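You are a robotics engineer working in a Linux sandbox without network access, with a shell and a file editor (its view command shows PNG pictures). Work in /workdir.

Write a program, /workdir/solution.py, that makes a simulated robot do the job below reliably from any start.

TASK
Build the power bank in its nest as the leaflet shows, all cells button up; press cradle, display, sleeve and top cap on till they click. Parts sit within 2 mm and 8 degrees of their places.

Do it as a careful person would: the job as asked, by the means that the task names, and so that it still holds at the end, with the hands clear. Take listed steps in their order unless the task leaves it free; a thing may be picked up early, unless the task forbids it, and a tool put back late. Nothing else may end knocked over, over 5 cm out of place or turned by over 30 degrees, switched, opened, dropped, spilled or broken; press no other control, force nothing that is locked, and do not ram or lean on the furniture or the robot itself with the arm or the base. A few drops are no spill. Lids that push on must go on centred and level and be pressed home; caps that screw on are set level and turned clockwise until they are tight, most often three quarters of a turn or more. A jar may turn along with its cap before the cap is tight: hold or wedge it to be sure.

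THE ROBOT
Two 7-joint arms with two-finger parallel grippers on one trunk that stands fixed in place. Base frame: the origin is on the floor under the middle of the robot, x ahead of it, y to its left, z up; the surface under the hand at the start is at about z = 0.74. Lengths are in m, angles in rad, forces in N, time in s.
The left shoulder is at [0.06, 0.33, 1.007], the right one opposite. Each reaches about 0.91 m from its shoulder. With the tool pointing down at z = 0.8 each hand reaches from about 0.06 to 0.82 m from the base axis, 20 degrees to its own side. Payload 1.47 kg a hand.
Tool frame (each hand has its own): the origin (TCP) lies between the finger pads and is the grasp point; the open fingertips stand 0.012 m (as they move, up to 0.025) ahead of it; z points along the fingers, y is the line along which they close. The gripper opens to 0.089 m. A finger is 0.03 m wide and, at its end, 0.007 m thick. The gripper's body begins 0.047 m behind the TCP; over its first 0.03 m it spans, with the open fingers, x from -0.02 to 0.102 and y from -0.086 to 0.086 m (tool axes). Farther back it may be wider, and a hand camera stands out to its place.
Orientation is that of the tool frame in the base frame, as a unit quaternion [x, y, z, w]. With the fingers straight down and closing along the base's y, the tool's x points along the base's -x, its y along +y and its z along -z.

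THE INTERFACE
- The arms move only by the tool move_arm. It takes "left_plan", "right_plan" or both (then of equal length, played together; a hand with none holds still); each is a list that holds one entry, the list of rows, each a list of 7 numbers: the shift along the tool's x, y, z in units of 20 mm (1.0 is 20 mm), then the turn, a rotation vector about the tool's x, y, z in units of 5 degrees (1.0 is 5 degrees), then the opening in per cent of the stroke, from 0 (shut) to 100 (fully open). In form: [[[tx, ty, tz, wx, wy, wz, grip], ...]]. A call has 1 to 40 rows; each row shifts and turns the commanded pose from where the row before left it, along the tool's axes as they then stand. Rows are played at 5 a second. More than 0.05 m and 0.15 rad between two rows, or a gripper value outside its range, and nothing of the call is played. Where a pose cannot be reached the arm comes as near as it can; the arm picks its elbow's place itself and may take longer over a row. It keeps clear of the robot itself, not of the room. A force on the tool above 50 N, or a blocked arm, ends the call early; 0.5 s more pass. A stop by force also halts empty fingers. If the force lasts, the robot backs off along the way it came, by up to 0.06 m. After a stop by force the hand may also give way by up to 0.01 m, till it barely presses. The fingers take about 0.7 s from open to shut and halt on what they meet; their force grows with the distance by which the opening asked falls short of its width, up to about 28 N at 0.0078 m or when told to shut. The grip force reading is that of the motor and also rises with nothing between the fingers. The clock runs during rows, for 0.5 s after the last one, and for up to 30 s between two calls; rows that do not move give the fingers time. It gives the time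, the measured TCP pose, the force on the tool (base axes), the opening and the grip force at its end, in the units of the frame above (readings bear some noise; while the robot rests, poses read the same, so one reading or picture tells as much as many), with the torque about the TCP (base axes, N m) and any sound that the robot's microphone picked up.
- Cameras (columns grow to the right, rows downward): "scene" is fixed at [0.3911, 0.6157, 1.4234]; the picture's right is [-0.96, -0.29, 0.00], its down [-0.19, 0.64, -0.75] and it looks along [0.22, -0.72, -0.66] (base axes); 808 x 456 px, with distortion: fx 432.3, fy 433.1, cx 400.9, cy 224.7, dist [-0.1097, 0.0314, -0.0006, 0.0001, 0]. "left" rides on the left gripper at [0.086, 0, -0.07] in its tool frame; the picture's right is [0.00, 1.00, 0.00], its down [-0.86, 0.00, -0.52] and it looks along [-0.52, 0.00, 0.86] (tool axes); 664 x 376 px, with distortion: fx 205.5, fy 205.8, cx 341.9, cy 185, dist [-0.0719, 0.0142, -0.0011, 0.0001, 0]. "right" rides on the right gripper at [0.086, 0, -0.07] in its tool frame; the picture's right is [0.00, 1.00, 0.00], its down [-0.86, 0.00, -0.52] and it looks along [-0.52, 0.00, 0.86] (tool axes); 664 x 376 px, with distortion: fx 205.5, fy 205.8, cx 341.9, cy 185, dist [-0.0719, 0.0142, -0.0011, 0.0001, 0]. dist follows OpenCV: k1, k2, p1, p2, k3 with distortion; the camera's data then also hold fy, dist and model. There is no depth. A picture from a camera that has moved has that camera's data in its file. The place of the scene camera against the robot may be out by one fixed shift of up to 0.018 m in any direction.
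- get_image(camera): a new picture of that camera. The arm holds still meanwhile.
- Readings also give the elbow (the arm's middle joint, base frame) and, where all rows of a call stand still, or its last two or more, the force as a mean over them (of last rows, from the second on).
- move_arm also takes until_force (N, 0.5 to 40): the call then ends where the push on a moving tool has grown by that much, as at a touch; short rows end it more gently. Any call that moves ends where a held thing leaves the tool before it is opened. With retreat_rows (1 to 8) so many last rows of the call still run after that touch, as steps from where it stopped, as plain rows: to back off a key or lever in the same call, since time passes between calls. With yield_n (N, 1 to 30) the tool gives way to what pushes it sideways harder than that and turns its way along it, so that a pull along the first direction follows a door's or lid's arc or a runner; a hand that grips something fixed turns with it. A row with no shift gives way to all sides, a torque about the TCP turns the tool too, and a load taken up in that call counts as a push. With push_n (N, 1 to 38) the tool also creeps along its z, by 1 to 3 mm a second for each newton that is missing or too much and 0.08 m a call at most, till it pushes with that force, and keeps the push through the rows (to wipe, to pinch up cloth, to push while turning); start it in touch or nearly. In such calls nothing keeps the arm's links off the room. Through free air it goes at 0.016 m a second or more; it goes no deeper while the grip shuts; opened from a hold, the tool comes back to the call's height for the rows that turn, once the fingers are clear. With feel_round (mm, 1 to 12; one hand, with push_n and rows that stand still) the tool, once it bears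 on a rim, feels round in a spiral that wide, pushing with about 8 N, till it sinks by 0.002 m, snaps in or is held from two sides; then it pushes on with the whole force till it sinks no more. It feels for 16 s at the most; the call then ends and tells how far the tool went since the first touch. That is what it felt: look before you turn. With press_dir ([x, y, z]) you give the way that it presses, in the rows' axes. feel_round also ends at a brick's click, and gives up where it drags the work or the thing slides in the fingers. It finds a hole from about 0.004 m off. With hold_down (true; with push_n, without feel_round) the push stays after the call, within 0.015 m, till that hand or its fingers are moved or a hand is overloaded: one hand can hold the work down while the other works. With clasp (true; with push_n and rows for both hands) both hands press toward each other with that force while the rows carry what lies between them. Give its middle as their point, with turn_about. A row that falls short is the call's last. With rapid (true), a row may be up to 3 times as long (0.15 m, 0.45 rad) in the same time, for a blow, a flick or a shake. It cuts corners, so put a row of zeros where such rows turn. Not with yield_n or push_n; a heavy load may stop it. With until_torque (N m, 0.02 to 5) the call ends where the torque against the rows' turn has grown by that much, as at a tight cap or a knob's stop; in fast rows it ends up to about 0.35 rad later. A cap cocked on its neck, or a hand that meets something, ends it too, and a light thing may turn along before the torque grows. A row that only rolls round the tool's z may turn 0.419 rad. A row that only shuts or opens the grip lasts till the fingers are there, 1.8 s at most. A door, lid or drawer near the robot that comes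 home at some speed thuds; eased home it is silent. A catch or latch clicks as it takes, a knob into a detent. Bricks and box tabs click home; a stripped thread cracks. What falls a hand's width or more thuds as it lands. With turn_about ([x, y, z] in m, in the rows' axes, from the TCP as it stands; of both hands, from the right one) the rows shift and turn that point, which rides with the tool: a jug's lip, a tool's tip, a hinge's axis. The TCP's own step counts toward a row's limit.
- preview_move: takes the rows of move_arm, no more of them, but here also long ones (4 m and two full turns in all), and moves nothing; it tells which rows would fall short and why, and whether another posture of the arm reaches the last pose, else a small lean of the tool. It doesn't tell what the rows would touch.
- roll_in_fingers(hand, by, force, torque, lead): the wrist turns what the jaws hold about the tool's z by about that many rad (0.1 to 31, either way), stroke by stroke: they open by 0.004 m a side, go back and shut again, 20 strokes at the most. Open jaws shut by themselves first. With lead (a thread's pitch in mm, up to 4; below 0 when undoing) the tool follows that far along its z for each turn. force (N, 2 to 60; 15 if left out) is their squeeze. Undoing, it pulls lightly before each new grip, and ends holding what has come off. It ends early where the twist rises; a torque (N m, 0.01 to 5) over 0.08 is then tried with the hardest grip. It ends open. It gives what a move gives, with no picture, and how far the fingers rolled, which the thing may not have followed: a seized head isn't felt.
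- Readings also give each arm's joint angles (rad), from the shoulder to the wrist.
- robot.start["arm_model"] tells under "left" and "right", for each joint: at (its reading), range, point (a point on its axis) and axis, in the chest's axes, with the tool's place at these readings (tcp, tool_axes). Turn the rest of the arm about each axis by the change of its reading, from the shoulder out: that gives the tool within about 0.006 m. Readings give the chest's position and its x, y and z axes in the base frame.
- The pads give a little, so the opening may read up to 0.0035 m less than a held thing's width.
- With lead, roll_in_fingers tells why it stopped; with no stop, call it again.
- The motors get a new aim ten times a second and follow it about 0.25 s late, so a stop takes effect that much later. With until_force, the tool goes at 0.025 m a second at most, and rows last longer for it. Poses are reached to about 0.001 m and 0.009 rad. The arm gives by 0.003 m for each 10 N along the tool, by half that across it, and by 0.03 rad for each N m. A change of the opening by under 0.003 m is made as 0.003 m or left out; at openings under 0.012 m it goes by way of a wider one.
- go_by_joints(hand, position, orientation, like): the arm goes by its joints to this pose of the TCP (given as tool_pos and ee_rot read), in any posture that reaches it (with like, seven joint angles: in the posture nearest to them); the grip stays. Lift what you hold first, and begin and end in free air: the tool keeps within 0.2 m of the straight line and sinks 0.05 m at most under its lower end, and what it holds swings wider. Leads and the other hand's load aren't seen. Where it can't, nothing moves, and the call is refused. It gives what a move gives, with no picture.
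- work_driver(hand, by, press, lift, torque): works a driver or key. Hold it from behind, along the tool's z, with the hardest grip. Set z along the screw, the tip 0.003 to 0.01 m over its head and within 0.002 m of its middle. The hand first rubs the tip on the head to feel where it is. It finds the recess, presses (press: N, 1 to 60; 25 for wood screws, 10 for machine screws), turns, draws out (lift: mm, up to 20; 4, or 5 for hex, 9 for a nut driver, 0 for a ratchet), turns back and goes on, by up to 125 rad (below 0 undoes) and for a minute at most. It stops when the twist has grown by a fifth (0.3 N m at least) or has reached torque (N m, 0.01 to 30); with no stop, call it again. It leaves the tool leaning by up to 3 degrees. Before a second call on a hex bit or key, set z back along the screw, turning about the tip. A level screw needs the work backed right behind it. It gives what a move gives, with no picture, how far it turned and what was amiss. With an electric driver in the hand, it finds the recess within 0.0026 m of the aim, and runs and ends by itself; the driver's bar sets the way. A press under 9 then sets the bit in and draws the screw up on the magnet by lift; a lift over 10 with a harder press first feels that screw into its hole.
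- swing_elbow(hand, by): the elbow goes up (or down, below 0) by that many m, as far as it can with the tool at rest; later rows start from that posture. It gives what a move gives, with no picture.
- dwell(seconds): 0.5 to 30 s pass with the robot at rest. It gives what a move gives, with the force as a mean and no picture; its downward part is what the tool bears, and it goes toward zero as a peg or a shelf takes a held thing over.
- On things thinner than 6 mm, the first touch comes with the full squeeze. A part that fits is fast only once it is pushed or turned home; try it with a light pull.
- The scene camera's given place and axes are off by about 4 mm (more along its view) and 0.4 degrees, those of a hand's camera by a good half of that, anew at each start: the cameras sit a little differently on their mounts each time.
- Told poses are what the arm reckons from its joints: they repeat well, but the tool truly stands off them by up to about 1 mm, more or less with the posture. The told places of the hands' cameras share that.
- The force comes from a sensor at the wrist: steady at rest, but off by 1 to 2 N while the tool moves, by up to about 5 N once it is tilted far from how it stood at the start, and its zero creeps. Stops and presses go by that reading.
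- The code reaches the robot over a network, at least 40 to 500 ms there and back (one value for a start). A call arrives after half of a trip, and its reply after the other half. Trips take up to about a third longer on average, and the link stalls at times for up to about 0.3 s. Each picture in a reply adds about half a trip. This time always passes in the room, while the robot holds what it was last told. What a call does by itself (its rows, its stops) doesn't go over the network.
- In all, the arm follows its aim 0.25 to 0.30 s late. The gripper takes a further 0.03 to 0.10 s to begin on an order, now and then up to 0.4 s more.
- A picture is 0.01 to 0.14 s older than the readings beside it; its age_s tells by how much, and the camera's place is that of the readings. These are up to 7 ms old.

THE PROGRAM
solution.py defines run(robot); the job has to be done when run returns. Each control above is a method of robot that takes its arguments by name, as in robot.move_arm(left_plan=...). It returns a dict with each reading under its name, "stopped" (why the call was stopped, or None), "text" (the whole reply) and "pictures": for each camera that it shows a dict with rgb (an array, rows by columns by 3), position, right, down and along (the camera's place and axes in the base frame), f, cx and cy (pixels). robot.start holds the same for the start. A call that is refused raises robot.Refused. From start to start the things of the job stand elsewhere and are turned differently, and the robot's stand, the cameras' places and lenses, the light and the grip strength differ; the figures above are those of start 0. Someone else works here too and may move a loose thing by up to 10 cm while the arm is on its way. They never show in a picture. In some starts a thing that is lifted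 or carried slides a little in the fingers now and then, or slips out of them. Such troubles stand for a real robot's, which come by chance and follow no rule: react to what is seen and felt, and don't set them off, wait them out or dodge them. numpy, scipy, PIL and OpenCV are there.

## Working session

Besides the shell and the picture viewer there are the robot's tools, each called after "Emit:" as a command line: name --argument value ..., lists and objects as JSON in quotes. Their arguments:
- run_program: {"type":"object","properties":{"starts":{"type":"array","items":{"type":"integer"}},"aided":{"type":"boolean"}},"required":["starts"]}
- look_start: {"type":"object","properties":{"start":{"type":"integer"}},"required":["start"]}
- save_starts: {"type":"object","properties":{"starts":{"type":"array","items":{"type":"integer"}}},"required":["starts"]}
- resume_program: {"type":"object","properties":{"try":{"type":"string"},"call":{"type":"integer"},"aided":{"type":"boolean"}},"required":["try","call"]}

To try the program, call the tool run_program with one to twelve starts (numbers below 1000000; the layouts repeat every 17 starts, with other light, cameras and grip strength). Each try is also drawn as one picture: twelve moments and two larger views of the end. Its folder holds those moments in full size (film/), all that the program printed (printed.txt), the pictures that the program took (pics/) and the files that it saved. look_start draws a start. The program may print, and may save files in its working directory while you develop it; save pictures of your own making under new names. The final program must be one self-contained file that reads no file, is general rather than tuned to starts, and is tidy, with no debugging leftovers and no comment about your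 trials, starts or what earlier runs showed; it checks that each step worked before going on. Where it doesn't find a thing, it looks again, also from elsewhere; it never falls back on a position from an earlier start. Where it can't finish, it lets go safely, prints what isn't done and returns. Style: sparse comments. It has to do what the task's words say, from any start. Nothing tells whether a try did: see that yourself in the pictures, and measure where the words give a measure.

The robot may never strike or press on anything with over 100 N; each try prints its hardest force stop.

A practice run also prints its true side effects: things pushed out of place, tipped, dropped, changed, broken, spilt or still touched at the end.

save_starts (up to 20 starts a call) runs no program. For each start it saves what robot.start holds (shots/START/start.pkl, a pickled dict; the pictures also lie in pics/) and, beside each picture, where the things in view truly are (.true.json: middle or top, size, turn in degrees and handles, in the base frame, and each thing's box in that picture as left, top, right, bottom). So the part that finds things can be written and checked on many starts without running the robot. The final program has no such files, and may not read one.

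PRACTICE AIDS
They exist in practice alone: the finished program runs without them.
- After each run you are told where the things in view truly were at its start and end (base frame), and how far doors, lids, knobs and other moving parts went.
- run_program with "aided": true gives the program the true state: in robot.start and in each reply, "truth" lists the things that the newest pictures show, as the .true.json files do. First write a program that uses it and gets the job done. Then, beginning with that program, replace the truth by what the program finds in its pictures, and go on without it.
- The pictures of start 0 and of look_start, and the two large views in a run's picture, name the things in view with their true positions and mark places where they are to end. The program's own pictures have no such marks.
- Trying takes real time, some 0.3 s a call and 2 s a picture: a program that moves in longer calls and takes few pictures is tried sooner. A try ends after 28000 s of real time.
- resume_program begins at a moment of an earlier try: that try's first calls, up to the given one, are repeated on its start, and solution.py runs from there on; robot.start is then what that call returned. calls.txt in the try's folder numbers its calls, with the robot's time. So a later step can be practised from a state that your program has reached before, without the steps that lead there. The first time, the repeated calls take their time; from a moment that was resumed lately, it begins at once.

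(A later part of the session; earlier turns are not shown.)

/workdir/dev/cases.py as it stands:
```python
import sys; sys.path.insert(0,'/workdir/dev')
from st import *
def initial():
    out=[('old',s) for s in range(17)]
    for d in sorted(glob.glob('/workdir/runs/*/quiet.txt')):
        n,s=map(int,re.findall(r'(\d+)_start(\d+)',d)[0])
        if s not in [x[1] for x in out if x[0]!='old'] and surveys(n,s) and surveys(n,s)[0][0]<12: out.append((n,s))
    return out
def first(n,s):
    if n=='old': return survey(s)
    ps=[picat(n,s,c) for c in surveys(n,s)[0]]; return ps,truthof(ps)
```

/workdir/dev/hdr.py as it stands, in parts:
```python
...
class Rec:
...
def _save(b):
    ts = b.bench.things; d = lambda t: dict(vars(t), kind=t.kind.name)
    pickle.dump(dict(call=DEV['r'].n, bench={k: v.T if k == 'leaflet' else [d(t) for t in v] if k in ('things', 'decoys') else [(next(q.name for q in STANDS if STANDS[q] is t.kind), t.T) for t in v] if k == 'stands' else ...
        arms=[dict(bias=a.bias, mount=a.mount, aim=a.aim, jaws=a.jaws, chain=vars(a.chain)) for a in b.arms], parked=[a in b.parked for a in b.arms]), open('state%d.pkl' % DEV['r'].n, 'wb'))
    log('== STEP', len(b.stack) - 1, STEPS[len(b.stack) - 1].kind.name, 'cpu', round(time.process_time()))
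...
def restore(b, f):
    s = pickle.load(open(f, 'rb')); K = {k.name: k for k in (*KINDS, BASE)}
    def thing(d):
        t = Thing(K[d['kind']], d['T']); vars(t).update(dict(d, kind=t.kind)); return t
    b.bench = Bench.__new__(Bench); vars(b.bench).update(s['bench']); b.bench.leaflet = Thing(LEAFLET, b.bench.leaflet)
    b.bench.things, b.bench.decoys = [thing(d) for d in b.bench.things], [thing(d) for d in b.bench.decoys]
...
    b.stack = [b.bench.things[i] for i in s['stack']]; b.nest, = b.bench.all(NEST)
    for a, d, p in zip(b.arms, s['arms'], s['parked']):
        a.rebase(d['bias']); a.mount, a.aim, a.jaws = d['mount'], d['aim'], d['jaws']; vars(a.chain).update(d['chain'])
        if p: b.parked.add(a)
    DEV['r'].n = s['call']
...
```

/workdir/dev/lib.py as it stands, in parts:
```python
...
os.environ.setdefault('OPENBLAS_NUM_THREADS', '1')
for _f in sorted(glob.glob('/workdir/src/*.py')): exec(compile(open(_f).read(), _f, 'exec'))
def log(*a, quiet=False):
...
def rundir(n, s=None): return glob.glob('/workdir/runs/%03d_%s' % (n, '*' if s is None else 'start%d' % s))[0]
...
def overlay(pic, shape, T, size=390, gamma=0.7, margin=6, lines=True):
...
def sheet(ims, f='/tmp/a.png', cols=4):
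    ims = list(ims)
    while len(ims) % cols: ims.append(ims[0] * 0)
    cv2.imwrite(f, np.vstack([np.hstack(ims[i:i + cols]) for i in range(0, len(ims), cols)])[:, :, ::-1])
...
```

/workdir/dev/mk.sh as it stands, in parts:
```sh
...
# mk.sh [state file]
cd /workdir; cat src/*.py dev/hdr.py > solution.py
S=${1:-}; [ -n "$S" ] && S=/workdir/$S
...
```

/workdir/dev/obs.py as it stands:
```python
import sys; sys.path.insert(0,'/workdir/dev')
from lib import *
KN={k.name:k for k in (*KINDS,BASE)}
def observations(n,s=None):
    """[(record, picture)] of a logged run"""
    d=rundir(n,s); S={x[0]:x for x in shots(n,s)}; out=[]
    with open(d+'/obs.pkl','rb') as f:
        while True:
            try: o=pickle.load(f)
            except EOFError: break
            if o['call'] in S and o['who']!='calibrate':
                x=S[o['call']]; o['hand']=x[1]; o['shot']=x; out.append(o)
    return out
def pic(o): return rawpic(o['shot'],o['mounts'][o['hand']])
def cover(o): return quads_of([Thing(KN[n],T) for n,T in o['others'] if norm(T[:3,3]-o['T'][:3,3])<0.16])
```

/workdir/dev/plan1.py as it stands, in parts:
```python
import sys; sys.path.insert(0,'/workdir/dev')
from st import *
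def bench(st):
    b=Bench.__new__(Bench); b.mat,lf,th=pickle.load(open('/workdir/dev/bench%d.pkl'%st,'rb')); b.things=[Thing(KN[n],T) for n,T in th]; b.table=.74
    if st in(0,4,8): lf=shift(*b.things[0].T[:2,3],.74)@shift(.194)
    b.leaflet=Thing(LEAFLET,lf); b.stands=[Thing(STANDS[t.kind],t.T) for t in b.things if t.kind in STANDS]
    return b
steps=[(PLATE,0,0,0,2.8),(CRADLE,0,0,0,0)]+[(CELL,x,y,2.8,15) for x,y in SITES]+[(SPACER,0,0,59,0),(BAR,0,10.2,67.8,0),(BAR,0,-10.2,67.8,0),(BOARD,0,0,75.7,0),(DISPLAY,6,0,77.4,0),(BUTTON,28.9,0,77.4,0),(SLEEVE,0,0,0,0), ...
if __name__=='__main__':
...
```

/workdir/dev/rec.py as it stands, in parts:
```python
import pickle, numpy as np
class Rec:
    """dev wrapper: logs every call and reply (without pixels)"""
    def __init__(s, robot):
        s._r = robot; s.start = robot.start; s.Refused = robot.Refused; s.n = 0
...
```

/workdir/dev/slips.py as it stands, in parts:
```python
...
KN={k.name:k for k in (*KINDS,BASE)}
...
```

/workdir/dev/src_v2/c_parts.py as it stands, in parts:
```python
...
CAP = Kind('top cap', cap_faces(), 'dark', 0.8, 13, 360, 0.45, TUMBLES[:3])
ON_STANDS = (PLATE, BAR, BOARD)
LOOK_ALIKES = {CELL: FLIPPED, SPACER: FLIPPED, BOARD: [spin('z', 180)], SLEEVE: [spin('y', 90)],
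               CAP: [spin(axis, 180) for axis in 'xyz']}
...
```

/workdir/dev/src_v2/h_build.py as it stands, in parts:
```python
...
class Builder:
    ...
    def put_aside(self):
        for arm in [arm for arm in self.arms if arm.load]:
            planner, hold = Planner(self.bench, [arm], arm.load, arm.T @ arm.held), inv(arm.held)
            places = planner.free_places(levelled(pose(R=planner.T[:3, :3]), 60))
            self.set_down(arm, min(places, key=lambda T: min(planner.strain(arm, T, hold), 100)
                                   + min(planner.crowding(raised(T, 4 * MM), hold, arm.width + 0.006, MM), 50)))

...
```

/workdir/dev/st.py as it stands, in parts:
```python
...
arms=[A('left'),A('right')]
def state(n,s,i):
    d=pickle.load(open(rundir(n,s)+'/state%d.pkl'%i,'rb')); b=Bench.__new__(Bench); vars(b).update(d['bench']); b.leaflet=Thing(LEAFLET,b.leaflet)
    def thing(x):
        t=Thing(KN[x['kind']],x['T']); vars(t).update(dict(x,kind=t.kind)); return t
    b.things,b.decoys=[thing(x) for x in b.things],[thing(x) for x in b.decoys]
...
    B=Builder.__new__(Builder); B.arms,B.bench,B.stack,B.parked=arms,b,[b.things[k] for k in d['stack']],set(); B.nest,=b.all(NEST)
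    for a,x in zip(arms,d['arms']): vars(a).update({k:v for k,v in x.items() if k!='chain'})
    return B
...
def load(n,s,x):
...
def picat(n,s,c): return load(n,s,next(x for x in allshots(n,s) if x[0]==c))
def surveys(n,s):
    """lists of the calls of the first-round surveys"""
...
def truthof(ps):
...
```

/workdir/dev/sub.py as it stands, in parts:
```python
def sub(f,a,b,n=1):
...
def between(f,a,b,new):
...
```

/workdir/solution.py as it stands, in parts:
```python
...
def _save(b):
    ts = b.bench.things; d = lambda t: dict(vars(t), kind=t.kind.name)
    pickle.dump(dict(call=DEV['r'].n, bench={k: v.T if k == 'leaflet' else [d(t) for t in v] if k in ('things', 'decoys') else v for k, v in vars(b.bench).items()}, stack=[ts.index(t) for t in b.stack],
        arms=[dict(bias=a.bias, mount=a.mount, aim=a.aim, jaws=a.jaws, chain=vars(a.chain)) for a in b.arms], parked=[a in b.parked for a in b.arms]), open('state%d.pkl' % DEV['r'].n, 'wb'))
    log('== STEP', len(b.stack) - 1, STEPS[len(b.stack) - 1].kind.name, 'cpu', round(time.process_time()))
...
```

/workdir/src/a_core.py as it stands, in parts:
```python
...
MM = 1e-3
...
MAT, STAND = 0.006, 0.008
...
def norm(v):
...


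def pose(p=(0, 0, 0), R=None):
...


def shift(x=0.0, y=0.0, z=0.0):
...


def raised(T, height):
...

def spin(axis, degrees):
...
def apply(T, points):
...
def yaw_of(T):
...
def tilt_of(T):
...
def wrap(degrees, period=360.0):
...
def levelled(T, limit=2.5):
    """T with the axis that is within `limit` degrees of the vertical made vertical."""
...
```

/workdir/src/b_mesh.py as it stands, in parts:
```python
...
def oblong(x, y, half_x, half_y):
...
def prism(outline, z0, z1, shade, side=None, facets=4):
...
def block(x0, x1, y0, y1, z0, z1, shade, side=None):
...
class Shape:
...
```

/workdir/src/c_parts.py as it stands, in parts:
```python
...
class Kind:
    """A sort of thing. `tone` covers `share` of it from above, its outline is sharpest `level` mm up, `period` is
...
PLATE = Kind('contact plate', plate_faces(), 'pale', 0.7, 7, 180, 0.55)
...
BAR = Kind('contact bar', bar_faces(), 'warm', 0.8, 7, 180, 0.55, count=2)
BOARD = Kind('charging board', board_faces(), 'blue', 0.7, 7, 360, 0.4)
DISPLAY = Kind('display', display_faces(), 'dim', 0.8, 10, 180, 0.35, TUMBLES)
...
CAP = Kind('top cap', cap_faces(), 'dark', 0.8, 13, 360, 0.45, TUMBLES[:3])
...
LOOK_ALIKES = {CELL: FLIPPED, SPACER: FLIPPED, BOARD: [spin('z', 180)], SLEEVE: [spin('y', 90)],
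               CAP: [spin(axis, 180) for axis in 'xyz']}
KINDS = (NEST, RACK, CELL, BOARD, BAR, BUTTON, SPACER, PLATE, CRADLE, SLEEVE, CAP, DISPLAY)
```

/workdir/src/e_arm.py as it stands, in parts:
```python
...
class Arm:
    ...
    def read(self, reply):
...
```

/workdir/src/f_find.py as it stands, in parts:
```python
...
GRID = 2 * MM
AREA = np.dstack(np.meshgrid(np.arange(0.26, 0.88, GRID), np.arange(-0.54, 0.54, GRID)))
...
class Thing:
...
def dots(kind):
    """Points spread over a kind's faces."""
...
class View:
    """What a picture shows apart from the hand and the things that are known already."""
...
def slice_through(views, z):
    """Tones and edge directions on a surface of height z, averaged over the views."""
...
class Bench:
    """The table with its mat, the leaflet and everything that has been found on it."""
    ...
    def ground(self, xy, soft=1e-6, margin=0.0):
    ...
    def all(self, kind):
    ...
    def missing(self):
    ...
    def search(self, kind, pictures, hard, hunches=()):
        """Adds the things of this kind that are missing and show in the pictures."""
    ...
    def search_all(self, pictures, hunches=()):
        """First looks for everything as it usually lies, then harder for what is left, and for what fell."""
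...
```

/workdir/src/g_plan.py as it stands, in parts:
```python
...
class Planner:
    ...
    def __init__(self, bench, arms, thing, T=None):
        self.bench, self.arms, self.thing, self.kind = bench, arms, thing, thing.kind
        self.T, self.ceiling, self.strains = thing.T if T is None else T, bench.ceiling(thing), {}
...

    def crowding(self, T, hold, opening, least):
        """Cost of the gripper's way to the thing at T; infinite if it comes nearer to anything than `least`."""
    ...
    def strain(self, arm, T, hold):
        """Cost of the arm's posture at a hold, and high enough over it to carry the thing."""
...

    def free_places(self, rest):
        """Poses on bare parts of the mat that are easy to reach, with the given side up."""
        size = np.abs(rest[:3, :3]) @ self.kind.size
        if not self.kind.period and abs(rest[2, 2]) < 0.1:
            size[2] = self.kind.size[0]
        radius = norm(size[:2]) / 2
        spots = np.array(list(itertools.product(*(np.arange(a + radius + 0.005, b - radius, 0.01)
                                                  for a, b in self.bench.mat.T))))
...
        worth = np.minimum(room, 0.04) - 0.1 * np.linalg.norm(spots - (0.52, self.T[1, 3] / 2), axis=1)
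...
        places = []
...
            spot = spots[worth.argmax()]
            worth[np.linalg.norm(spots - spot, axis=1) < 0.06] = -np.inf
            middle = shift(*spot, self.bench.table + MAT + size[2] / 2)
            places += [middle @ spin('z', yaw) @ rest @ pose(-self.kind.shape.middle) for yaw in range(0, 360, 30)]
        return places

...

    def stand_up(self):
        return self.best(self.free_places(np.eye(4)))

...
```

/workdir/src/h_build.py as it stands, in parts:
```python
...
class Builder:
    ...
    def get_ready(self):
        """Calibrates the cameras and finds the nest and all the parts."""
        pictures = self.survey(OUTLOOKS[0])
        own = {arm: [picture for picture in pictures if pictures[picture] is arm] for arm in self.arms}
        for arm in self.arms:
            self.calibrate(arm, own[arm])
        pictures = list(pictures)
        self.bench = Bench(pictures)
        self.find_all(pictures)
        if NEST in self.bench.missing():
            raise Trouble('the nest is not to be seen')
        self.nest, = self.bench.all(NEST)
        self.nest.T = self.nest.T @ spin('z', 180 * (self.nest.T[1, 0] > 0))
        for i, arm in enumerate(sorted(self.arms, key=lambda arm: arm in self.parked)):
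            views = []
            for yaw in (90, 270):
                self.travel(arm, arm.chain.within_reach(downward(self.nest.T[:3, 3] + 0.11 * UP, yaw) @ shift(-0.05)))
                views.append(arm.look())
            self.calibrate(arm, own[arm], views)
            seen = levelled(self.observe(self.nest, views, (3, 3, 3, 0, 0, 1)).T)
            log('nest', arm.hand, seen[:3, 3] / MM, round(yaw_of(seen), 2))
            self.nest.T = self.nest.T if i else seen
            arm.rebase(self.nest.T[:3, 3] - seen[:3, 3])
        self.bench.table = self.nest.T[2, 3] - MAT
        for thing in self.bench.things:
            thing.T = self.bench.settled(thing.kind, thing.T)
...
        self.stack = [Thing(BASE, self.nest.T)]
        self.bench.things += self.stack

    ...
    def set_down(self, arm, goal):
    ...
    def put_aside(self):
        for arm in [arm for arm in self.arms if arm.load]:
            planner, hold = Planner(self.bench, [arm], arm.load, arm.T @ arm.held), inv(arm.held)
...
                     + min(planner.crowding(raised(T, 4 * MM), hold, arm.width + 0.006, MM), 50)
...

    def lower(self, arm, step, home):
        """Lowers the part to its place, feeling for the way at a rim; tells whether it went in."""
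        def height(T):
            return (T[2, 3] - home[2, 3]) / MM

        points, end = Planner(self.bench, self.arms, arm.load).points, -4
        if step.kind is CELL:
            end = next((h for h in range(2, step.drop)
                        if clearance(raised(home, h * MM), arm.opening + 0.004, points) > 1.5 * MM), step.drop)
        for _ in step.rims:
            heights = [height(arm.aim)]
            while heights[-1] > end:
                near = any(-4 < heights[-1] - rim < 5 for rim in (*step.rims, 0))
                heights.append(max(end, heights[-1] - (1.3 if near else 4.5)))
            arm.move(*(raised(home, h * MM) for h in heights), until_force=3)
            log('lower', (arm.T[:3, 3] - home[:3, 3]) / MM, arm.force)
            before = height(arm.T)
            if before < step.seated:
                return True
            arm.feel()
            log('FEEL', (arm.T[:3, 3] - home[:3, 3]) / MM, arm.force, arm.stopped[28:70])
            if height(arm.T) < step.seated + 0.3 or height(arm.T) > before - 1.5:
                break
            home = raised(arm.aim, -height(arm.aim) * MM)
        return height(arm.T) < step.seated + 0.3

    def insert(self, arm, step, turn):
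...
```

```bash
cd /workdir && grep -c "def trim" src/e_arm.py && cat > /tmp/e2.py <<'EOF'
import sys; sys.path.insert(0,'/workdir/dev')
from sub import *
sub('c',"ON_STANDS = (PLATE, BAR, BOARD)\n","""STANDS = {kind: Kind('stand', prism(oblong(0, 0, *kind.size[:2] / MM * 0.35), -STAND / MM, 0, 'stand'))
          for kind in (PLATE, BAR, BOARD)}
""")
import glob
for f in glob.glob('/workdir/src/*.py')+['/workdir/dev/plan1.py']:
    s=open(f).read(); open(f,'w').write(s.replace('ON_STANDS','STANDS'))
sub('h',"self.bench.stands = [apply(thing.T, dots(kind)) for kind in STANDS for thing in self.bench.all(kind)]","self.bench.stands = [Thing(STANDS[kind], thing.T) for kind in STANDS for thing in self.bench.all(kind)]")
sub('dev/plan1.py',"b.stands=[apply(t.T,dots(t.kind)) for t","b.stands=[Thing(STANDS[t.kind],t.T) for t")
sub('dev/plan1.py',"(PLATE,0,0,0,2.5)","(PLATE,0,0,0,2.8)")
sub('g',"""        self.points = np.concatenate([apply(other.T, dots(other.kind))
                                      for other in bench.things + [bench.leaflet] if other is not thing])
""","""        others = [other for other in bench.things + [bench.leaflet] if other is not thing]
        others += [stand for stand in bench.stands if norm((stand.T - self.T)[:3, 3]) > 4 * MM]
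        self.points = np.concatenate([apply(other.T, dots(other.kind)) for other in others])
""")
between('g',"    def free_places(","    def stand_up(",'''    def free_places(self, rest):
        """Poses on bare parts of the mat that are easy to reach, with the given side up."""
        size = np.abs(rest[:3, :3]) @ self.kind.size
        if not self.kind.period and abs(rest[2, 2]) < 0.1:
            size[2] = self.kind.size[0]
        radius = norm(size[:2]) / 2
        spots = np.array(list(itertools.product(*(np.arange(a + radius + 0.005, b - radius, 0.01)
                                                  for a, b in self.bench.mat.T))))
        room = cKDTree(self.points[:, :2]).query(spots)[0] - radius
        worth = np.minimum(room, 0.04) - 0.1 * np.linalg.norm(spots - (0.52, self.T[1, 3] / 2), axis=1)
        worth[(room < 0.004) | (spots[:, 0] > 0.69)] = -np.inf
        if abs(self.T[1, 3]) > 0.15 or len(self.arms) == 1:
            worth[spots[:, 1] * (self.arms[0].side if len(self.arms) == 1 else np.sign(self.T[1, 3])) < -0.1] = -np.inf
        places = []
        while len(places) < 48 and worth.max() > -np.inf:
            spot = spots[worth.argmax()]
            worth[np.linalg.norm(spots - spot, axis=1) < 0.06] = -np.inf
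            middle = shift(*spot, self.bench.table + MAT + size[2] / 2)
            places += [middle @ spin('z', yaw) @ rest @ pose(-self.kind.shape.middle) for yaw in range(0, 360, 30)]
        return places

    def free_stands(self):
        others = [other for other in self.bench.all(self.kind) if other is not self.thing]
        return [stand.T @ spin('z', yaw) for stand in self.bench.stands for yaw in (0, 180)
                if stand.kind is STANDS.get(self.kind) and all(norm(t.middle - stand.middle) > 0.015 for t in others)]

''')
between('h',"            places = planner.free_places(levelled","    def lower(",'''            places = planner.free_stands() + planner.free_places(levelled(pose(R=planner.T[:3, :3]), 60))
            costs = [min(planner.strain(arm, T, hold), 100) + 20 * (i >= len(planner.free_stands()))
                     + min(planner.crowding(raised(T, 4 * MM), hold, arm.width + 0.006, MM), 50)
                     for i, T in enumerate(places)]
            self.set_down(arm, places[np.argmin(costs)])

''')
sub('dev/hdr.py',"if k in ('things', 'decoys') else v for","if k in ('things', 'decoys') else [(next(q.name for q in STANDS if STANDS[q] is t.kind), t.T) for t in v] if k == 'stands' else v for")
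sub('dev/hdr.py',"    b.stack = [b.bench.things[i]","    b.bench.stands = [Thing(STANDS[K[x[0]]], x[1]) for x in b.bench.stands if isinstance(x, tuple)]\n    b.stack = [b.bench.things[i]")
sub('dev/st.py',"    B=Builder.__new__","    b.stands=[Thing(STANDS[KN[x[0]]],x[1]) for x in b.stands if isinstance(x,tuple)]\n    B=Builder.__new__")
EOF
python3 /tmp/e2.py && (timeout 550 python3 dev/plan1.py 0 1 2 3 4 5 6 7 8 > /tmp/p1.txt 2>&1 & timeout 550 python3 dev/plan1.py 9 10 11 12 13 14 15 16 > /tmp/p2.txt 2>&1; wait; cat /tmp/p1.txt /tmp/p2.txt)
```

```text
1
0 7s cell:r3.0/10/w18(0s) cell:r3.3/19/w18(0s) button:l5.2/9/w8(1s) UPsleeve:r43.8/44/w1(1s)
1 8s button:l1.3/0/w8(3s) UPsleeve:r45.2/44/w1(1s)
2 7s UPsleeve:r43.8/44/w1(0s)
3 25s plate:l6.1/0/w38(3s) UPcell:r13.4/45/w18(1s) button:l3.5/10/w8(2s) UPsleeve:r43.5/44/w1(0s) cap:r16.8/20/w46(14s)
4 7s cell:r3.0/20/w18(1s) cell:l3.2/19/w18(0s) LAYsleeve:r4.3/0/w82(1s) UPsleeve:r43.3/45/w1(0s)
5 9s button:l1.1/0/w8(3s) UPsleeve:l43.4/45/w1(0s)
6 9s button:l1.0/0/w8(3s) UPsleeve:l42.5/44/w1(0s)
7 17s button:l4.5/0/w8(11s) UPsleeve:r43.2/44/w1(0s)
8 16s cell:r5.1/20/w18(0s) spacer:r4.9/20/w42(0s) button:r4.7/0/w8(12s) UPsleeve:r43.5/45/w1(0s)
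9 11s plate:l3.9/0/w79(1s) display:l3.4/16/w14(0s) button:r1.7/0/w8(5s) UPsleeve:r43.0/45/w1(1s)
10 10s plate:l3.5/0/w79(1s) button:r1.7/0/w8(4s) UPsleeve:l46.0/42/w1(1s)
11 18s button:r4.8/0/w8(14s) UPsleeve:l42.7/44/w1(0s)
12 14s LAYcell:r5.8/19/w18(5s) UPcell:r14.0/44/w18(2s) button:l1.5/0/w8(4s) UPsleeve:r43.1/44/w1(0s)
13 4s spacer:l5.9/9/w83(0s) button:r5.6/20/w8(0s) UPsleeve:l43.5/42/w1(1s)
14 11s spacer:r5.1/0/w83(3s) LAYsleeve:r5.2/0/w82(3s) UPsleeve:l42.9/44/w1(0s)
15 9s button:l3.4/10/w8(4s) UPsleeve:r43.2/44/w1(0s)
16 12s LAYsleeve:r4.6/0/w82(2s) UPsleeve:l44.7/45/w1(0s)
```

```bash
cd /workdir && cat dev/det.py; sed -n 60,200p dev/lib.py; cat dev/top.py dev/show.py
```

```text
import sys; sys.path.insert(0,'/workdir/dev')
from lib import *
NM={'contact plate':PLATE,'lithium cell':CELL,'cell spacer':SPACER,'contact bar':BAR,'charging board':BOARD,'power button cap':BUTTON,'cell cradle':CRADLE,'charge display':DISPLAY,'metal sleeve':SLEEVE,'top cap':CAP}
for st in map(int,sys.argv[1:]):
    ps,tr=survey(st); t0=time.time(); b=Bench(ps); notes={}
    b.search_all(ps)
    N=b.all(NEST)[0].T[:3,3]
    print('== start',st,'%.0fs'%(time.time()-t0),'leaf',b.leaflet.T[:2,3]-N[:2],yaw_of(b.leaflet.T).round(1),'MISSING',[k.name for k in KINDS if len(b.all(k))<k.count])
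    for t in tr:
        k=NM[t['name']]; c=b.all(k)
        if not c: continue
        th=min(c,key=lambda x:norm(x.middle-t['centre'])); d=(th.middle-t['centre'])/MM; dy=wrap(yaw_of(th.T)-t['yaw'],k.period) if k.period else 0; dt=tilt_of(th.T)-t['tilt']
        if norm(d)>3.5 or abs(dy)>3 or abs(dt)>6: print('   OFF',k.name,t['centre'],d.round(1),round(dy,1),round(dt,1))
    pickle.dump((b.mat,b.leaflet.T,[(t.kind.name,t.T) for t in b.things]),open('/workdir/dev/bench%d.pkl'%st,'wb'))
                d = np.eye(6)[i] * (0.2e-3 if i < 3 else np.radians(.4))
                J.append((res(sh, T @ twist(d)) - res(sh, T @ twist(-d))) / (0.4 if i < 3 else .8))
            J = np.array(J).T; v = 4 * (wt * r0 ** 2).mean(); A = J.T @ (J * wt[:, None]) / v; b = J.T @ (wt * r0) / v; k = len(names)
            Ai = np.linalg.inv(A[k:, k:] + np.diag(1 / np.maximum(leeway, 1e-4) ** 2))
            H += A[:k, :k] - A[:k, k:] @ Ai @ A[k:, :k]; g += b[:k] - A[:k, k:] @ Ai @ b[k:]
        d = (-1.3 * np.linalg.solve(H, g)).clip(-.7, .7)
        for k, x in zip(names, d): P[k] = round(float(P[k] + x), 3)
    print(fn.__name__, 'score', np.round(sc, 2), 'last step', np.abs(d).max().round(2), '\n  ', ', '.join('%s=%.2f(%.2f)' % (k, P[k], s) for k, s in zip(names, np.sqrt(np.diag(np.linalg.inv(H))))))
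    return Shape(fn(**P)), obs
def zoomed(im, size=390, gm=.6):
    z = size / max(im.shape[:2]); im = (255 * (cv2.resize(np.ascontiguousarray(im).astype(np.uint8), None, fx=z, fy=z, interpolation=cv2.INTER_CUBIC) / 255.) ** gm).astype(np.uint8)[:size, :size]
    o = np.zeros((size, size, 3), np.uint8); o[:im.shape[0], :im.shape[1]] = im; return o
if os.path.exists('/tmp/a.png'): os.remove('/tmp/a.png')
U6 = np.repeat([1e-3, np.pi / 180], 3)
def rawpic(s, mount=CAMERA):
    C = told(s[2]); tool = pose(s[3][:3, 3], C[:3, :3] @ CAMERA[:3, :3].T)
    return Picture(s[2], tool, mount, s[4][s[1] + '_opening'])
def log6(T): return np.r_[T[:3, 3], rotvec(T)]
def fingercal(ss):
    out = []
    for s in ss:
        p = rawpic(s); p.hand = apply(p.tool, Shape(linkage_faces(p.opening)).quads)
        m = fit(Shape(finger_faces(p.opening)), p.tool, [p], (4, 4, 4, .02, .02, .2)); out.append(log6(inv(m.T) @ p.tool))
    return twist(np.median(out, 0)) @ CAMERA
def survey(st):
    """calibrated survey pictures and all truth items of a recorded start"""
    n = 6 if st < 9 else 7; S = shots(n, st); f = '/tmp/mount%d.pkl' % st
    if not os.path.exists(f): pickle.dump({h: fingercal([s for s in S if s[1] == h][:4:3]) for h in ('left', 'right')}, open(f, 'wb'))
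    M = pickle.load(open(f, 'rb')); truth = []
    for c, name, kw, r in read(rundir(n, st)):
        for t in r.get('truth', []):
            if not any(u['name'] == t['name'] and norm(np.subtract(u['centre'], t['centre'])) < 0.008 for u in truth): truth.append(t)
    return [rawpic(s, M[h]) for h in M for s in [s for s in S if s[1] == h][:4]], truth
import sys; sys.path.insert(0,'/workdir/dev')
from obs import *
def draw(p,things,gamma=.8):
    im=(255*(p.light.clip(0,255)/255)**(gamma/GAMMA)).astype(np.uint8).copy()
    for t in things:
        r=apply(inv(p.frame)@t.T,t.kind.shape.corners)
        for i,j in itertools.combinations(range(8),2):
            if bin(i^j).count('1')==1:
                q=np.linspace(r[i],r[j],30); q=q[q[:,2]>.03]; u=p.pixels(q[None])[0] if len(q) else []
                u=[x for x in u if x[0]!=-9]
                if len(u)>1: cv2.polylines(im,[np.int32(np.array(u)*16)],False,(255,0,255),1,cv2.LINE_AA,4)
    return im
if __name__=='__main__':
    ims=[]
    for a in sys.argv[1:]:
        st,ks=a.split(':'); ps,tr=survey(int(st)); mat,lf,th=pickle.load(open('/workdir/dev/bench%s.pkl'%st,'rb'))
        ims+=[draw(ps[int(k)],[Thing(KN[n],T) for n,T in th]+[Thing(LEAFLET,lf)]) for k in ks]
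    sheet(ims,cols=2)
import sys; sys.path.insert(0,'/workdir/dev')
from obs import *
n,s=int(sys.argv[1]),int(sys.argv[2]); calls=list(map(int,sys.argv[3:])); ims=[]
for o in observations(n,s):
    if o['call'] in calls:
        p=pic(o); sh=KN[o['kind']].shape; mg=int(os.environ.get('M',8))
        ims+=[overlay(p,sh,o['T'],lines=False,margin=mg),overlay(p,sh,o['T'],margin=mg)][:int(os.environ.get('K',2))]
sheet(ims)
```

```bash
cd /workdir && python3 - <<'EOF'
import sys; sys.path.insert(0,'/workdir/dev')
from st import *
for n,s,a,b in ((15,1,199,204),(15,1,320,325),(15,0,47,52),(15,9,47,51)):
  print(n,s)
  for c,name,kw,r in read(rundir(n,s)):
    if a<=c<=b and 't' in r and 'left_tool_pos' in r:
        h='left' if 'left_plan' in kw or kw.get('hand')=='left' else 'right'
        print(' ',c,name,r['t'],r[h+'_tool_pos'],r[h+'_opening'],r['stopped'])
EOF
grep -l "left the tool" runs/01[0-3]*/printed.txt runs/01[0-3]*/dev.txt 2>/dev/null; grep -h -E "left the tool|slipped" runs/01[0-3]*/dev.txt | head
```

```text
15 1
  200 move_arm 380.1 [0.7297, -0.2464, 0.8417] 0.0289 None
  201 move_arm 381.9 [0.7303, -0.246, 0.8217] 0.0289 None
  202 move_arm 383.2 [0.7301, -0.246, 0.8222] 0.0181 None
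  203 move_arm 384.7 [0.7294, -0.2462, 0.9078] 0.0 stopped in row 4 (right hand): the held thing left the tool; the commanded pose is now the measured one
  204 go_by_joints 387.4 [0.42, -0.3006, 0.9201] 0.0 None
15 1
  320 move_arm 615.5 [0.6492, 0.3703, 0.7914] 0.0248 None
  321 move_arm 617.2 [0.6506, 0.368, 0.7729] 0.0248 None
  322 move_arm 618.6 [0.6507, 0.3678, 0.7729] 0.0141 None
  323 move_arm 620.4 [0.6504, 0.3676, 0.8962] 0.0141 None
  324 go_by_joints 623.2 [0.604, 0.1457, 0.8987] 0.0 stopped (left hand): the held thing left the tool; the commanded pose is now the measured one
  325 go_by_joints 625.0 [0.4198, 0.3, 0.9202] 0.0 None
15 0
  47 move_arm 104.6 [0.545, 0.0948, 0.7767] 0.0489 None
  48 move_arm 106.0 [0.5451, 0.0947, 0.7771] 0.0384 None
  49 move_arm 108.5 [0.6198, 0.0195, 0.8548] 0.0384 None
  51 move_arm 111.0 [0.6202, -0.0359, 0.8089] 0.0 stopped in row 6 (left hand): the held thing left the tool; the commanded pose is now the measured one
  52 move_arm 112.4 [0.6198, -0.0357, 0.8559] 0.0 None
15 9
  47 move_arm 90.9 [0.495, 0.095, 0.7693] 0.0887 None
  48 move_arm 92.3 [0.4947, 0.095, 0.7693] 0.079 None
  49 move_arm 93.5 [0.495, 0.0954, 0.8555] 0.079 None
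  50 go_by_joints 94.7 [0.5093, 0.0406, 0.8562] 0.0167 stopped (left hand): the held thing left the tool; the commanded pose is now the measured one
  51 go_by_joints 97.2 [0.4207, 0.2991, 0.9199] 0.0 None
runs/010_start2/printed.txt
runs/011_start6/printed.txt
runs/010_start2/dev.txt
runs/011_start6/dev.txt
<run_path>.Trouble: the right arm was stopped: stopped in row 3 (right hand): the held thing left the tool; the commanded pose is now the measured one
<run_path>.Trouble: the left arm was stopped: stopped in row 4 (left hand): the held thing left the tool; the commanded pose is now the measured one
```

```bash
cd /workdir && cat > dev/det2.py <<'EOF'
import sys; sys.path.insert(0,'/workdir/dev')
from cases import *
def check(b,tr):
    bad=[]
    for t in tr:
        k=NM.get(t['name']); c=b.all(k) if k else []
        if not c: continue
        th=min(c,key=lambda x:norm(x.middle-t['centre'])); d=(th.middle-t['centre'])/MM; dy=wrap(yaw_of(th.T)-t['yaw'],k.period) if k.period and t['tilt']<45 else 0; dt=tilt_of(th.T)-t['tilt']
        if norm(d)>3.5 or abs(dy)>4 or abs(dt)>6: bad.append('   OFF %s %s %s yaw %.1f tilt %.1f(%d)'%(k.name,t['centre'],d.round(1),dy,dt,t['tilt']))
    return bad
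if __name__=='__main__':
  part,of=int(sys.argv[1]),int(sys.argv[2]); out={}
  for n,s in initial()[part::of]:
    ps,tr=first(n,s); t0=time.time(); b=Bench(ps); rec=[]
    ex=b.examine
    def examine(kind,*a,**k):
        m=ex(kind,*a,**k); mid=apply(m.T,kind.shape.middle)
        rec.append((kind.name,m.score,np.percentile(np.concatenate([r['outline'] for r in m.results]),20) if m.results else 0,any(NM.get(t['name']) is kind and norm(mid-t['centre'])<.004 for t in tr))); return m
    b.examine=examine
    b.search_all(ps)
    print('==',n,s,'%.0fs'%(time.time()-t0),'MISSING',[k.name for k in b.missing()],*check(b,tr),sep=' ',flush=True); out[n,s]=rec
  pickle.dump(out,open('/tmp/det%d.pkl'%part,'wb'))
EOF
(timeout 570 python3 dev/det2.py 0 2 > /tmp/d0.txt 2>&1 & timeout 570 python3 dev/det2.py 1 2 > /tmp/d1.txt 2>&1; wait; grep -h == /tmp/d0.txt /tmp/d1.txt)
python3 - <<'EOF'
import pickle,numpy as np
R=[r for i in (0,1) for v in pickle.load(open('/tmp/det%d.pkl'%i,'rb')).values() for r in v]
for k in sorted({r[0] for r in R}):
    T=np.array([r[1:3] for r in R if r[0]==k and r[3]]); F=np.array([r[1:3] for r in R if r[0]==k and not r[3]])
    if len(T): print(k,len(T),'score',np.percentile(T[:,0],[0,10,50]).round(2),'closure',np.percentile(T[:,1],[0,10,50]).round(),'| false',len(F),F[np.argsort(-F[:,0])[:5]].round(2).tolist() if len(F) else '')
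EOF
```

```text
== old 0 22s MISSING []
== old 2 21s MISSING []
== old 4 24s MISSING []
== old 6 21s MISSING []
== old 8 22s MISSING []
== old 10 20s MISSING []
== old 12 21s MISSING []
== old 14 36s MISSING []
== old 16 21s MISSING []
== 15 1 21s MISSING []    OFF display [0.652, 0.362, 0.749] [-0.3  1.3 -2.2] yaw -2.9 tilt -10.1(19)
== 15 11 20s MISSING []
== 15 3 25s MISSING []
== 15 6 21s MISSING []
== 15 8 21s MISSING ['cell']    OFF cell [0.7, -0.261, 0.778] [-55.7  61.9   0.7] yaw 0.0 tilt 0.0(0)
== old 1 22s MISSING []    OFF display [0.652, 0.362, 0.749] [-0.1  1.3 -2.4] yaw -3.2 tilt -9.0(19)
== old 3 23s MISSING []
== old 5 20s MISSING []
== old 7 23s MISSING []
== old 9 20s MISSING []
== old 11 21s MISSING []
== old 13 19s MISSING []    OFF sleeve [0.457, -0.186, 0.767] [-3.4  2.5 -4.5] yaw 0.0 tilt 2.2(85)
== old 15 21s MISSING []
== 15 0 21s MISSING []
== 15 10 21s MISSING []
== 15 2 19s MISSING []
== 15 4 21s MISSING []
== 15 7 26s MISSING []    OFF display [0.641, 0.4, 0.751] [ 115.  -329.3   -6.2] yaw 75.3 tilt 0.0(0)
== 15 9 21s MISSING []
button 28 score [0.62 0.63 0.7 ] closure [ 92. 104. 133.] | false 2 [[0.5699999928474426, 4.909999847412109], [0.5400000214576721, 4.46999979019165]]
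cell 249 score [0.42 0.54 0.69] closure [10. 16. 23.] | false 5 [[0.38, 8.13], [0.38, 8.13], [0.38, 8.13], [0.38, 8.13], [0.33, 4.35]]
charging board 28 score [0.43 0.49 0.53] closure [59. 65. 76.] | false 0 
contact bar 56 score [0.73 0.77 0.83] closure [175. 188. 211.] | false 0 
contact plate 28 score [0.72 0.74 0.76] closure [101. 111. 122.] | false 0 
cradle 28 score [0.62 0.64 0.73] closure [ 6.  8. 15.] | false 11 [[0.6600000262260437, 3.0399999618530273], [0.6299999952316284, 2.5399999618530273], [0.6299999952316284, 2.450000047683716], [0.6200000047683716, 1.2300000190734863], [0.6000000238418579, 2.0199999809265137]]
display 27 score [0.45 0.53 0.62] closure [33. 38. 47.] | false 51 [[0.7599999904632568, 3.5999999046325684], [0.6899999976158142, 3.0], [0.6700000166893005, 2.619999885559082], [0.5600000023841858, 6.289999961853027], [0.5299999713897705, 5.690000057220459]]
sleeve 11 score [0.66 0.7  0.76] closure [13. 18. 29.] | false 18 [[0.7599999904632568, 24.15999984741211], [0.75, 24.600000381469727], [0.7300000190734863, 24.770000457763672], [0.7300000190734863, 32.38999938964844], [0.7200000286102295, 13.390000343322754]]
spacer 29 score [0.48 0.73 0.79] closure [25. 41. 57.] | false 40 [[0.6399999856948853, 9.149999618530273], [0.6000000238418579, 1.2200000286102295], [0.5899999737739563, 1.149999976158142], [0.5600000023841858, 14.260000228881836], [0.49000000953674316, 21.059999465942383]]
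top cap 3 score [0.56 0.59 0.72] closure [53. 55. 62.] | false 26 [[0.7699999809265137, 92.4800033569336], [0.75, 109.23999786376953], [0.7400000095367432, 95.0199966430664], [0.7400000095367432, 101.81999969482422], [0.6800000071525574, 67.33999633789062]]
```

```bash
cd /workdir && cat > /tmp/t1.py <<'EOF'
import sys; sys.path.insert(0,'/workdir/dev')
from cases import *
ims=[]
for n,s,calls,mid in ((15,7,None,(.641,.4,.751)),(15,8,None,(.7,-.261,.778)),(15,1,350,(.56,.113,.753))):
    ps=first(n,s)[0] if calls is None else [picat(n,s,c) for c in next(x for x in surveys(n,s) if x[-1]==calls)]
    ps.sort(key=lambda p:norm(p.frame[:3,3]-mid))
    for p in ps[:4]: ims.append(overlay(p,Shape(block(-35,35,-35,35,-5,25,'a')),shift(*mid),lines=False,gamma=1))
sheet(ims)
EOF
python3 /tmp/t1.py
```

```text
(no output)
```

View /tmp/a.png

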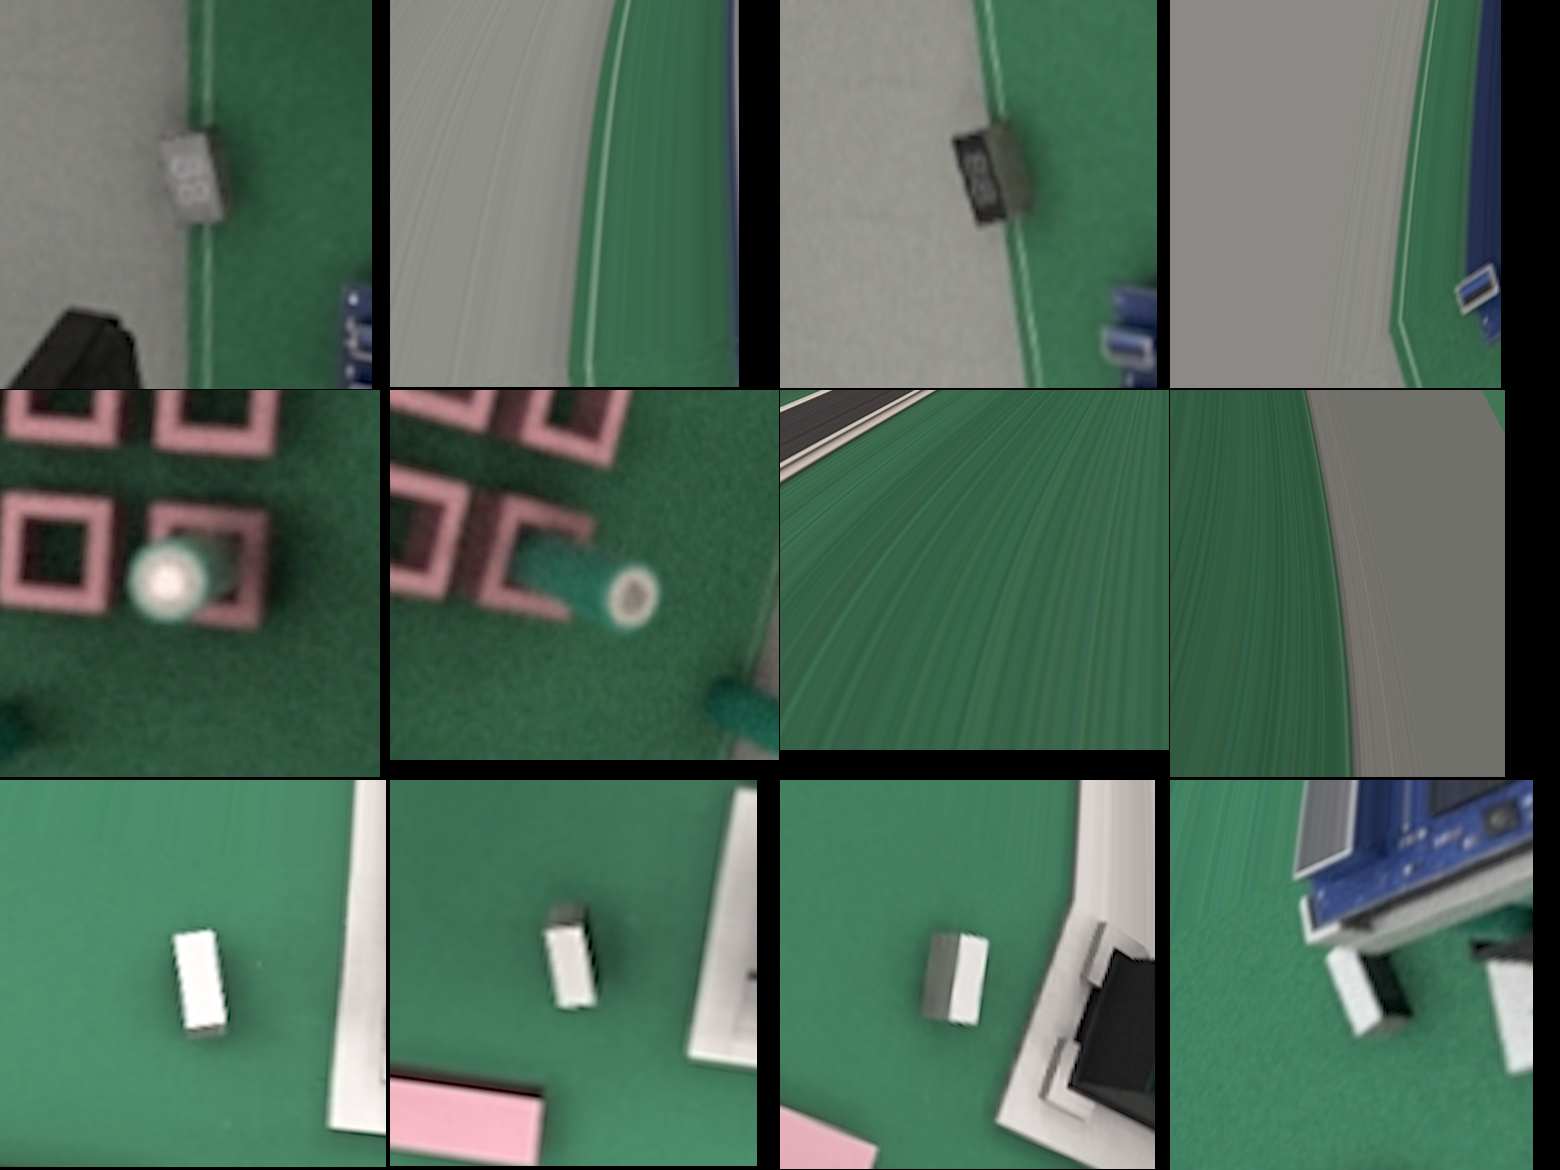

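```bash
cd /workdir && cat > /tmp/t2.py <<'EOF'
import sys; sys.path.insert(0,'/workdir/dev')
from cases import *
def scores(layers,tone,share,size):
    n = int(norm(size[:2]) / 2 / GRID) + 5
    spots = (np.arange(-n, n + 1) + 1j * np.arange(-n, n + 1)[:, None]) * GRID
    out={}
    def mean(name,k,w): return cv2.filter2D(layers[name],-1,(k/w.sum()).astype(np.float32),borderType=cv2.BORDER_CONSTANT)
    for yaw in np.arange(0,180,15):
        local = spots * np.exp(-1j * np.radians(yaw))
        x, y = np.abs(local.real) - size[0] / 2, np.abs(local.imag) - size[1] / 2
        o = np.maximum(x, y)
        rim, inner, outer = np.exp(-(o / GRID) ** 2), o < -GRID / 2, (o > GRID) & (o < 4 * GRID)
        facing = np.where(x > y, 1, -1) * np.exp(2j * np.radians(yaw))
        E=lambda w: mean('cos',facing.real*w,w)+mean('sin',facing.imag*w,w)
        e=E(rim); e4=np.array([E(rim*(x>y)*(s*local.real>0)) for s in (-1,1)]+[E(rim*(x<=y)*(s*local.imag>0)) for s in (-1,1)])
        e2=np.minimum(e4[:2].mean(0),e4[2:].mean(0))
        for t in tone:
            inside=mean(t,inner,inner); con=inside-mean(t,outer,outer); g=np.minimum(inside/share,1)**2
            for nm,v in (('all',e),('two',e2),('four',e4.min(0)),('mix',(e+e4.min(0))/2)):
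                out[t,nm]=np.maximum(out.get((t,nm),0),g*(v+.5*con))
    return out
cases=initial()[int(sys.argv[1])::2]+[(15,1,350)]*int(sys.argv[1]); R={}
for c in cases:
    if len(c)==2: ps,tr=first(*c)
    else: ps=[picat(15,1,k) for k in next(x for x in surveys(15,1) if x[-1]==350)]; tr=truthof(ps)
    b=Bench(ps); f='/tmp/things_%s.pkl'%'_'.join(map(str,c))
    if not os.path.exists(f):
        if len(c)==3: B=state(15,1,350); b.things=[t for t in B.bench.things if t.kind is not DISPLAY]
        else:
            for k in KINDS[:-1]: b.search(k,ps,False)
        pickle.dump([(t.kind.name,t.T) for t in b.things],open(f,'wb'))
    b.things=[Thing(KN[n],T) for n,T in pickle.load(open(f,'rb'))]
    views=[View(p,b.things+[b.leaflet]) for p in ps]; t=next(t for t in tr if NM.get(t['name']) is DISPLAY)
    layers=slice_through(views,b.ground(AREA,.012)+.01); near=np.linalg.norm(AREA-t['centre'][:2],axis=2)
    for k,s in scores(layers,('dim','grey'),.8,DISPLAY.size).items(): R.setdefault(k,[]).append((s[near<.008].max(),s[near>.02].max()))
for k,v in R.items(): v=np.array(v); print(k,'true',np.sort(v[:,0])[:4].round(2),'margin',np.sort(v[:,0]-v[:,1])[:6].round(2))
EOF
(timeout 570 python3 /tmp/t2.py 0 > /tmp/d0.txt 2>&1 & timeout 570 python3 /tmp/t2.py 1 > /tmp/d1.txt 2>&1; wait; cat /tmp/d0.txt /tmp/d1.txt); grep -E "cell" runs/015_start8/quiet.txt | head -16; head -12 runs/015_start8/dev.txt
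```

```text
('dim', 'all') true [0.66 0.71 0.72 0.78] margin [0.07 0.15 0.15 0.16 0.16 0.22]
('dim', 'two') true [0.62 0.65 0.68 0.75] margin [0.21 0.22 0.26 0.26 0.3  0.34]
('dim', 'four') true [0.42 0.55 0.58 0.66] margin [0.08 0.23 0.24 0.26 0.3  0.3 ]
('dim', 'mix') true [0.52 0.61 0.63 0.71] margin [0.17 0.23 0.24 0.24 0.26 0.28]
('grey', 'all') true [0.61 0.65 0.65 0.71] margin [-0.12 -0.11 -0.1  -0.09  0.01  0.05]
('grey', 'two') true [0.57 0.59 0.61 0.68] margin [0.13 0.15 0.17 0.19 0.24 0.27]
('grey', 'four') true [0.38 0.5  0.51 0.57] margin [0.03 0.17 0.2  0.21 0.25 0.32]
('grey', 'mix') true [0.47 0.56 0.57 0.62] margin [0.12 0.17 0.2  0.25 0.25 0.26]
('dim', 'all') true [0.2  0.37 0.6  0.65] margin [-0.35 -0.24  0.02  0.04  0.05  0.08]
('dim', 'two') true [0.11 0.35 0.56 0.58] margin [-0.27 -0.14  0.07  0.07  0.11  0.18]
('dim', 'four') true [0.11 0.24 0.41 0.49] margin [-0.21 -0.13  0.1   0.12  0.21  0.21]
('dim', 'mix') true [0.15 0.28 0.49 0.55] margin [-0.19 -0.18  0.09  0.11  0.16  0.21]
('grey', 'all') true [0.59 0.64 0.64 0.68] margin [-0.18 -0.13 -0.09 -0.07 -0.05 -0.03]
('grey', 'two') true [0.53 0.56 0.57 0.66] margin [0.02 0.08 0.09 0.2  0.22 0.23]
('grey', 'four') true [0.36 0.46 0.49 0.52] margin [0.05 0.09 0.16 0.18 0.22 0.23]
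('grey', 'mix') true [0.43 0.53 0.56 0.57] margin [0.03 0.08 0.16 0.16 0.2  0.21]
  28    39   found cell  0.85 0.67 [ 632.11 -156.04  778.65] 0
  28    39   found cell  0.87 0.73 [ 644.1  -199.12  778.65] 0
  28    39   found cell  0.92 0.66 [ 663.71 -359.53  778.65] 0
  28    39   found cell  0.85 0.59 [ 788.8  -180.51  779.  ] 1
  28    39   found cell  0.87 0.7 [774.53 -36.05 778.65] 0
  28    39   found cell  0.83 0.66 [ 785.56 -134.38  778.65] 0
  28    39   found cell  0.63 0.76 [708.78 -94.04 778.65] 0
  60   107   found cell  0.45 0.64 [ 700.33 -259.13  778.65] 0
 110   196   found cell  0.9 0.71 [ 632.34 -156.27  779.92] 0
 110   196   found cell  0.9 0.76 [ 644.32 -199.47  779.92] 0
 110   196   found cell  0.9 0.65 [ 663.97 -360.83  779.92] 0
 110   196   found cell  0.9 0.55 [ 789.63 -180.93  779.25] 1
 110   196   found cell  0.9 0.64 [775.29 -36.4  779.92] 0
 110   196   found cell  0.9 0.61 [ 786.31 -134.93  779.92] 0
 110   196   found cell  0.62 0.78 [709.3  -94.26 779.92] 0
 142   252   found cell  0.9 0.64 [ 700.99 -259.61  779.92] 0
  28    39 missing ['cell']
  66   120 nest left [619.98 -34.45 745.64] -89.96
  74   140 nest right [620.16 -33.45 747.27] -89.94
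  74   140 == STEP 0 contact plate cpu 31
  74   140 grasp left direct 1.3 [-0.    0.   23.43] 0 38
  79   150 sight contact plate 0.77 [-0.62 -0.12 -0.35 -0.    0.    0.24] [544.86  95.37 756.67] 0.0 1
  82   157 gripped 0.0 [-0.23 -0.  ] [ 0.17 -0.14 -0.6 ] [0.2 0.4 2.5]
  83   159 TROUBLE the contact plate was missed
 110   196 missing ['cell']
 142   252 == STEP 0 contact plate cpu 47
 142   252 grasp left direct 1.3 [-0.    0.   23.43] 0 38
 145   258 sight contact plate 0.76 [-0.47 -0.07 -0.36 -0.    0.   -0.02] [545.16  95.18 756.66] 0.0 1
```

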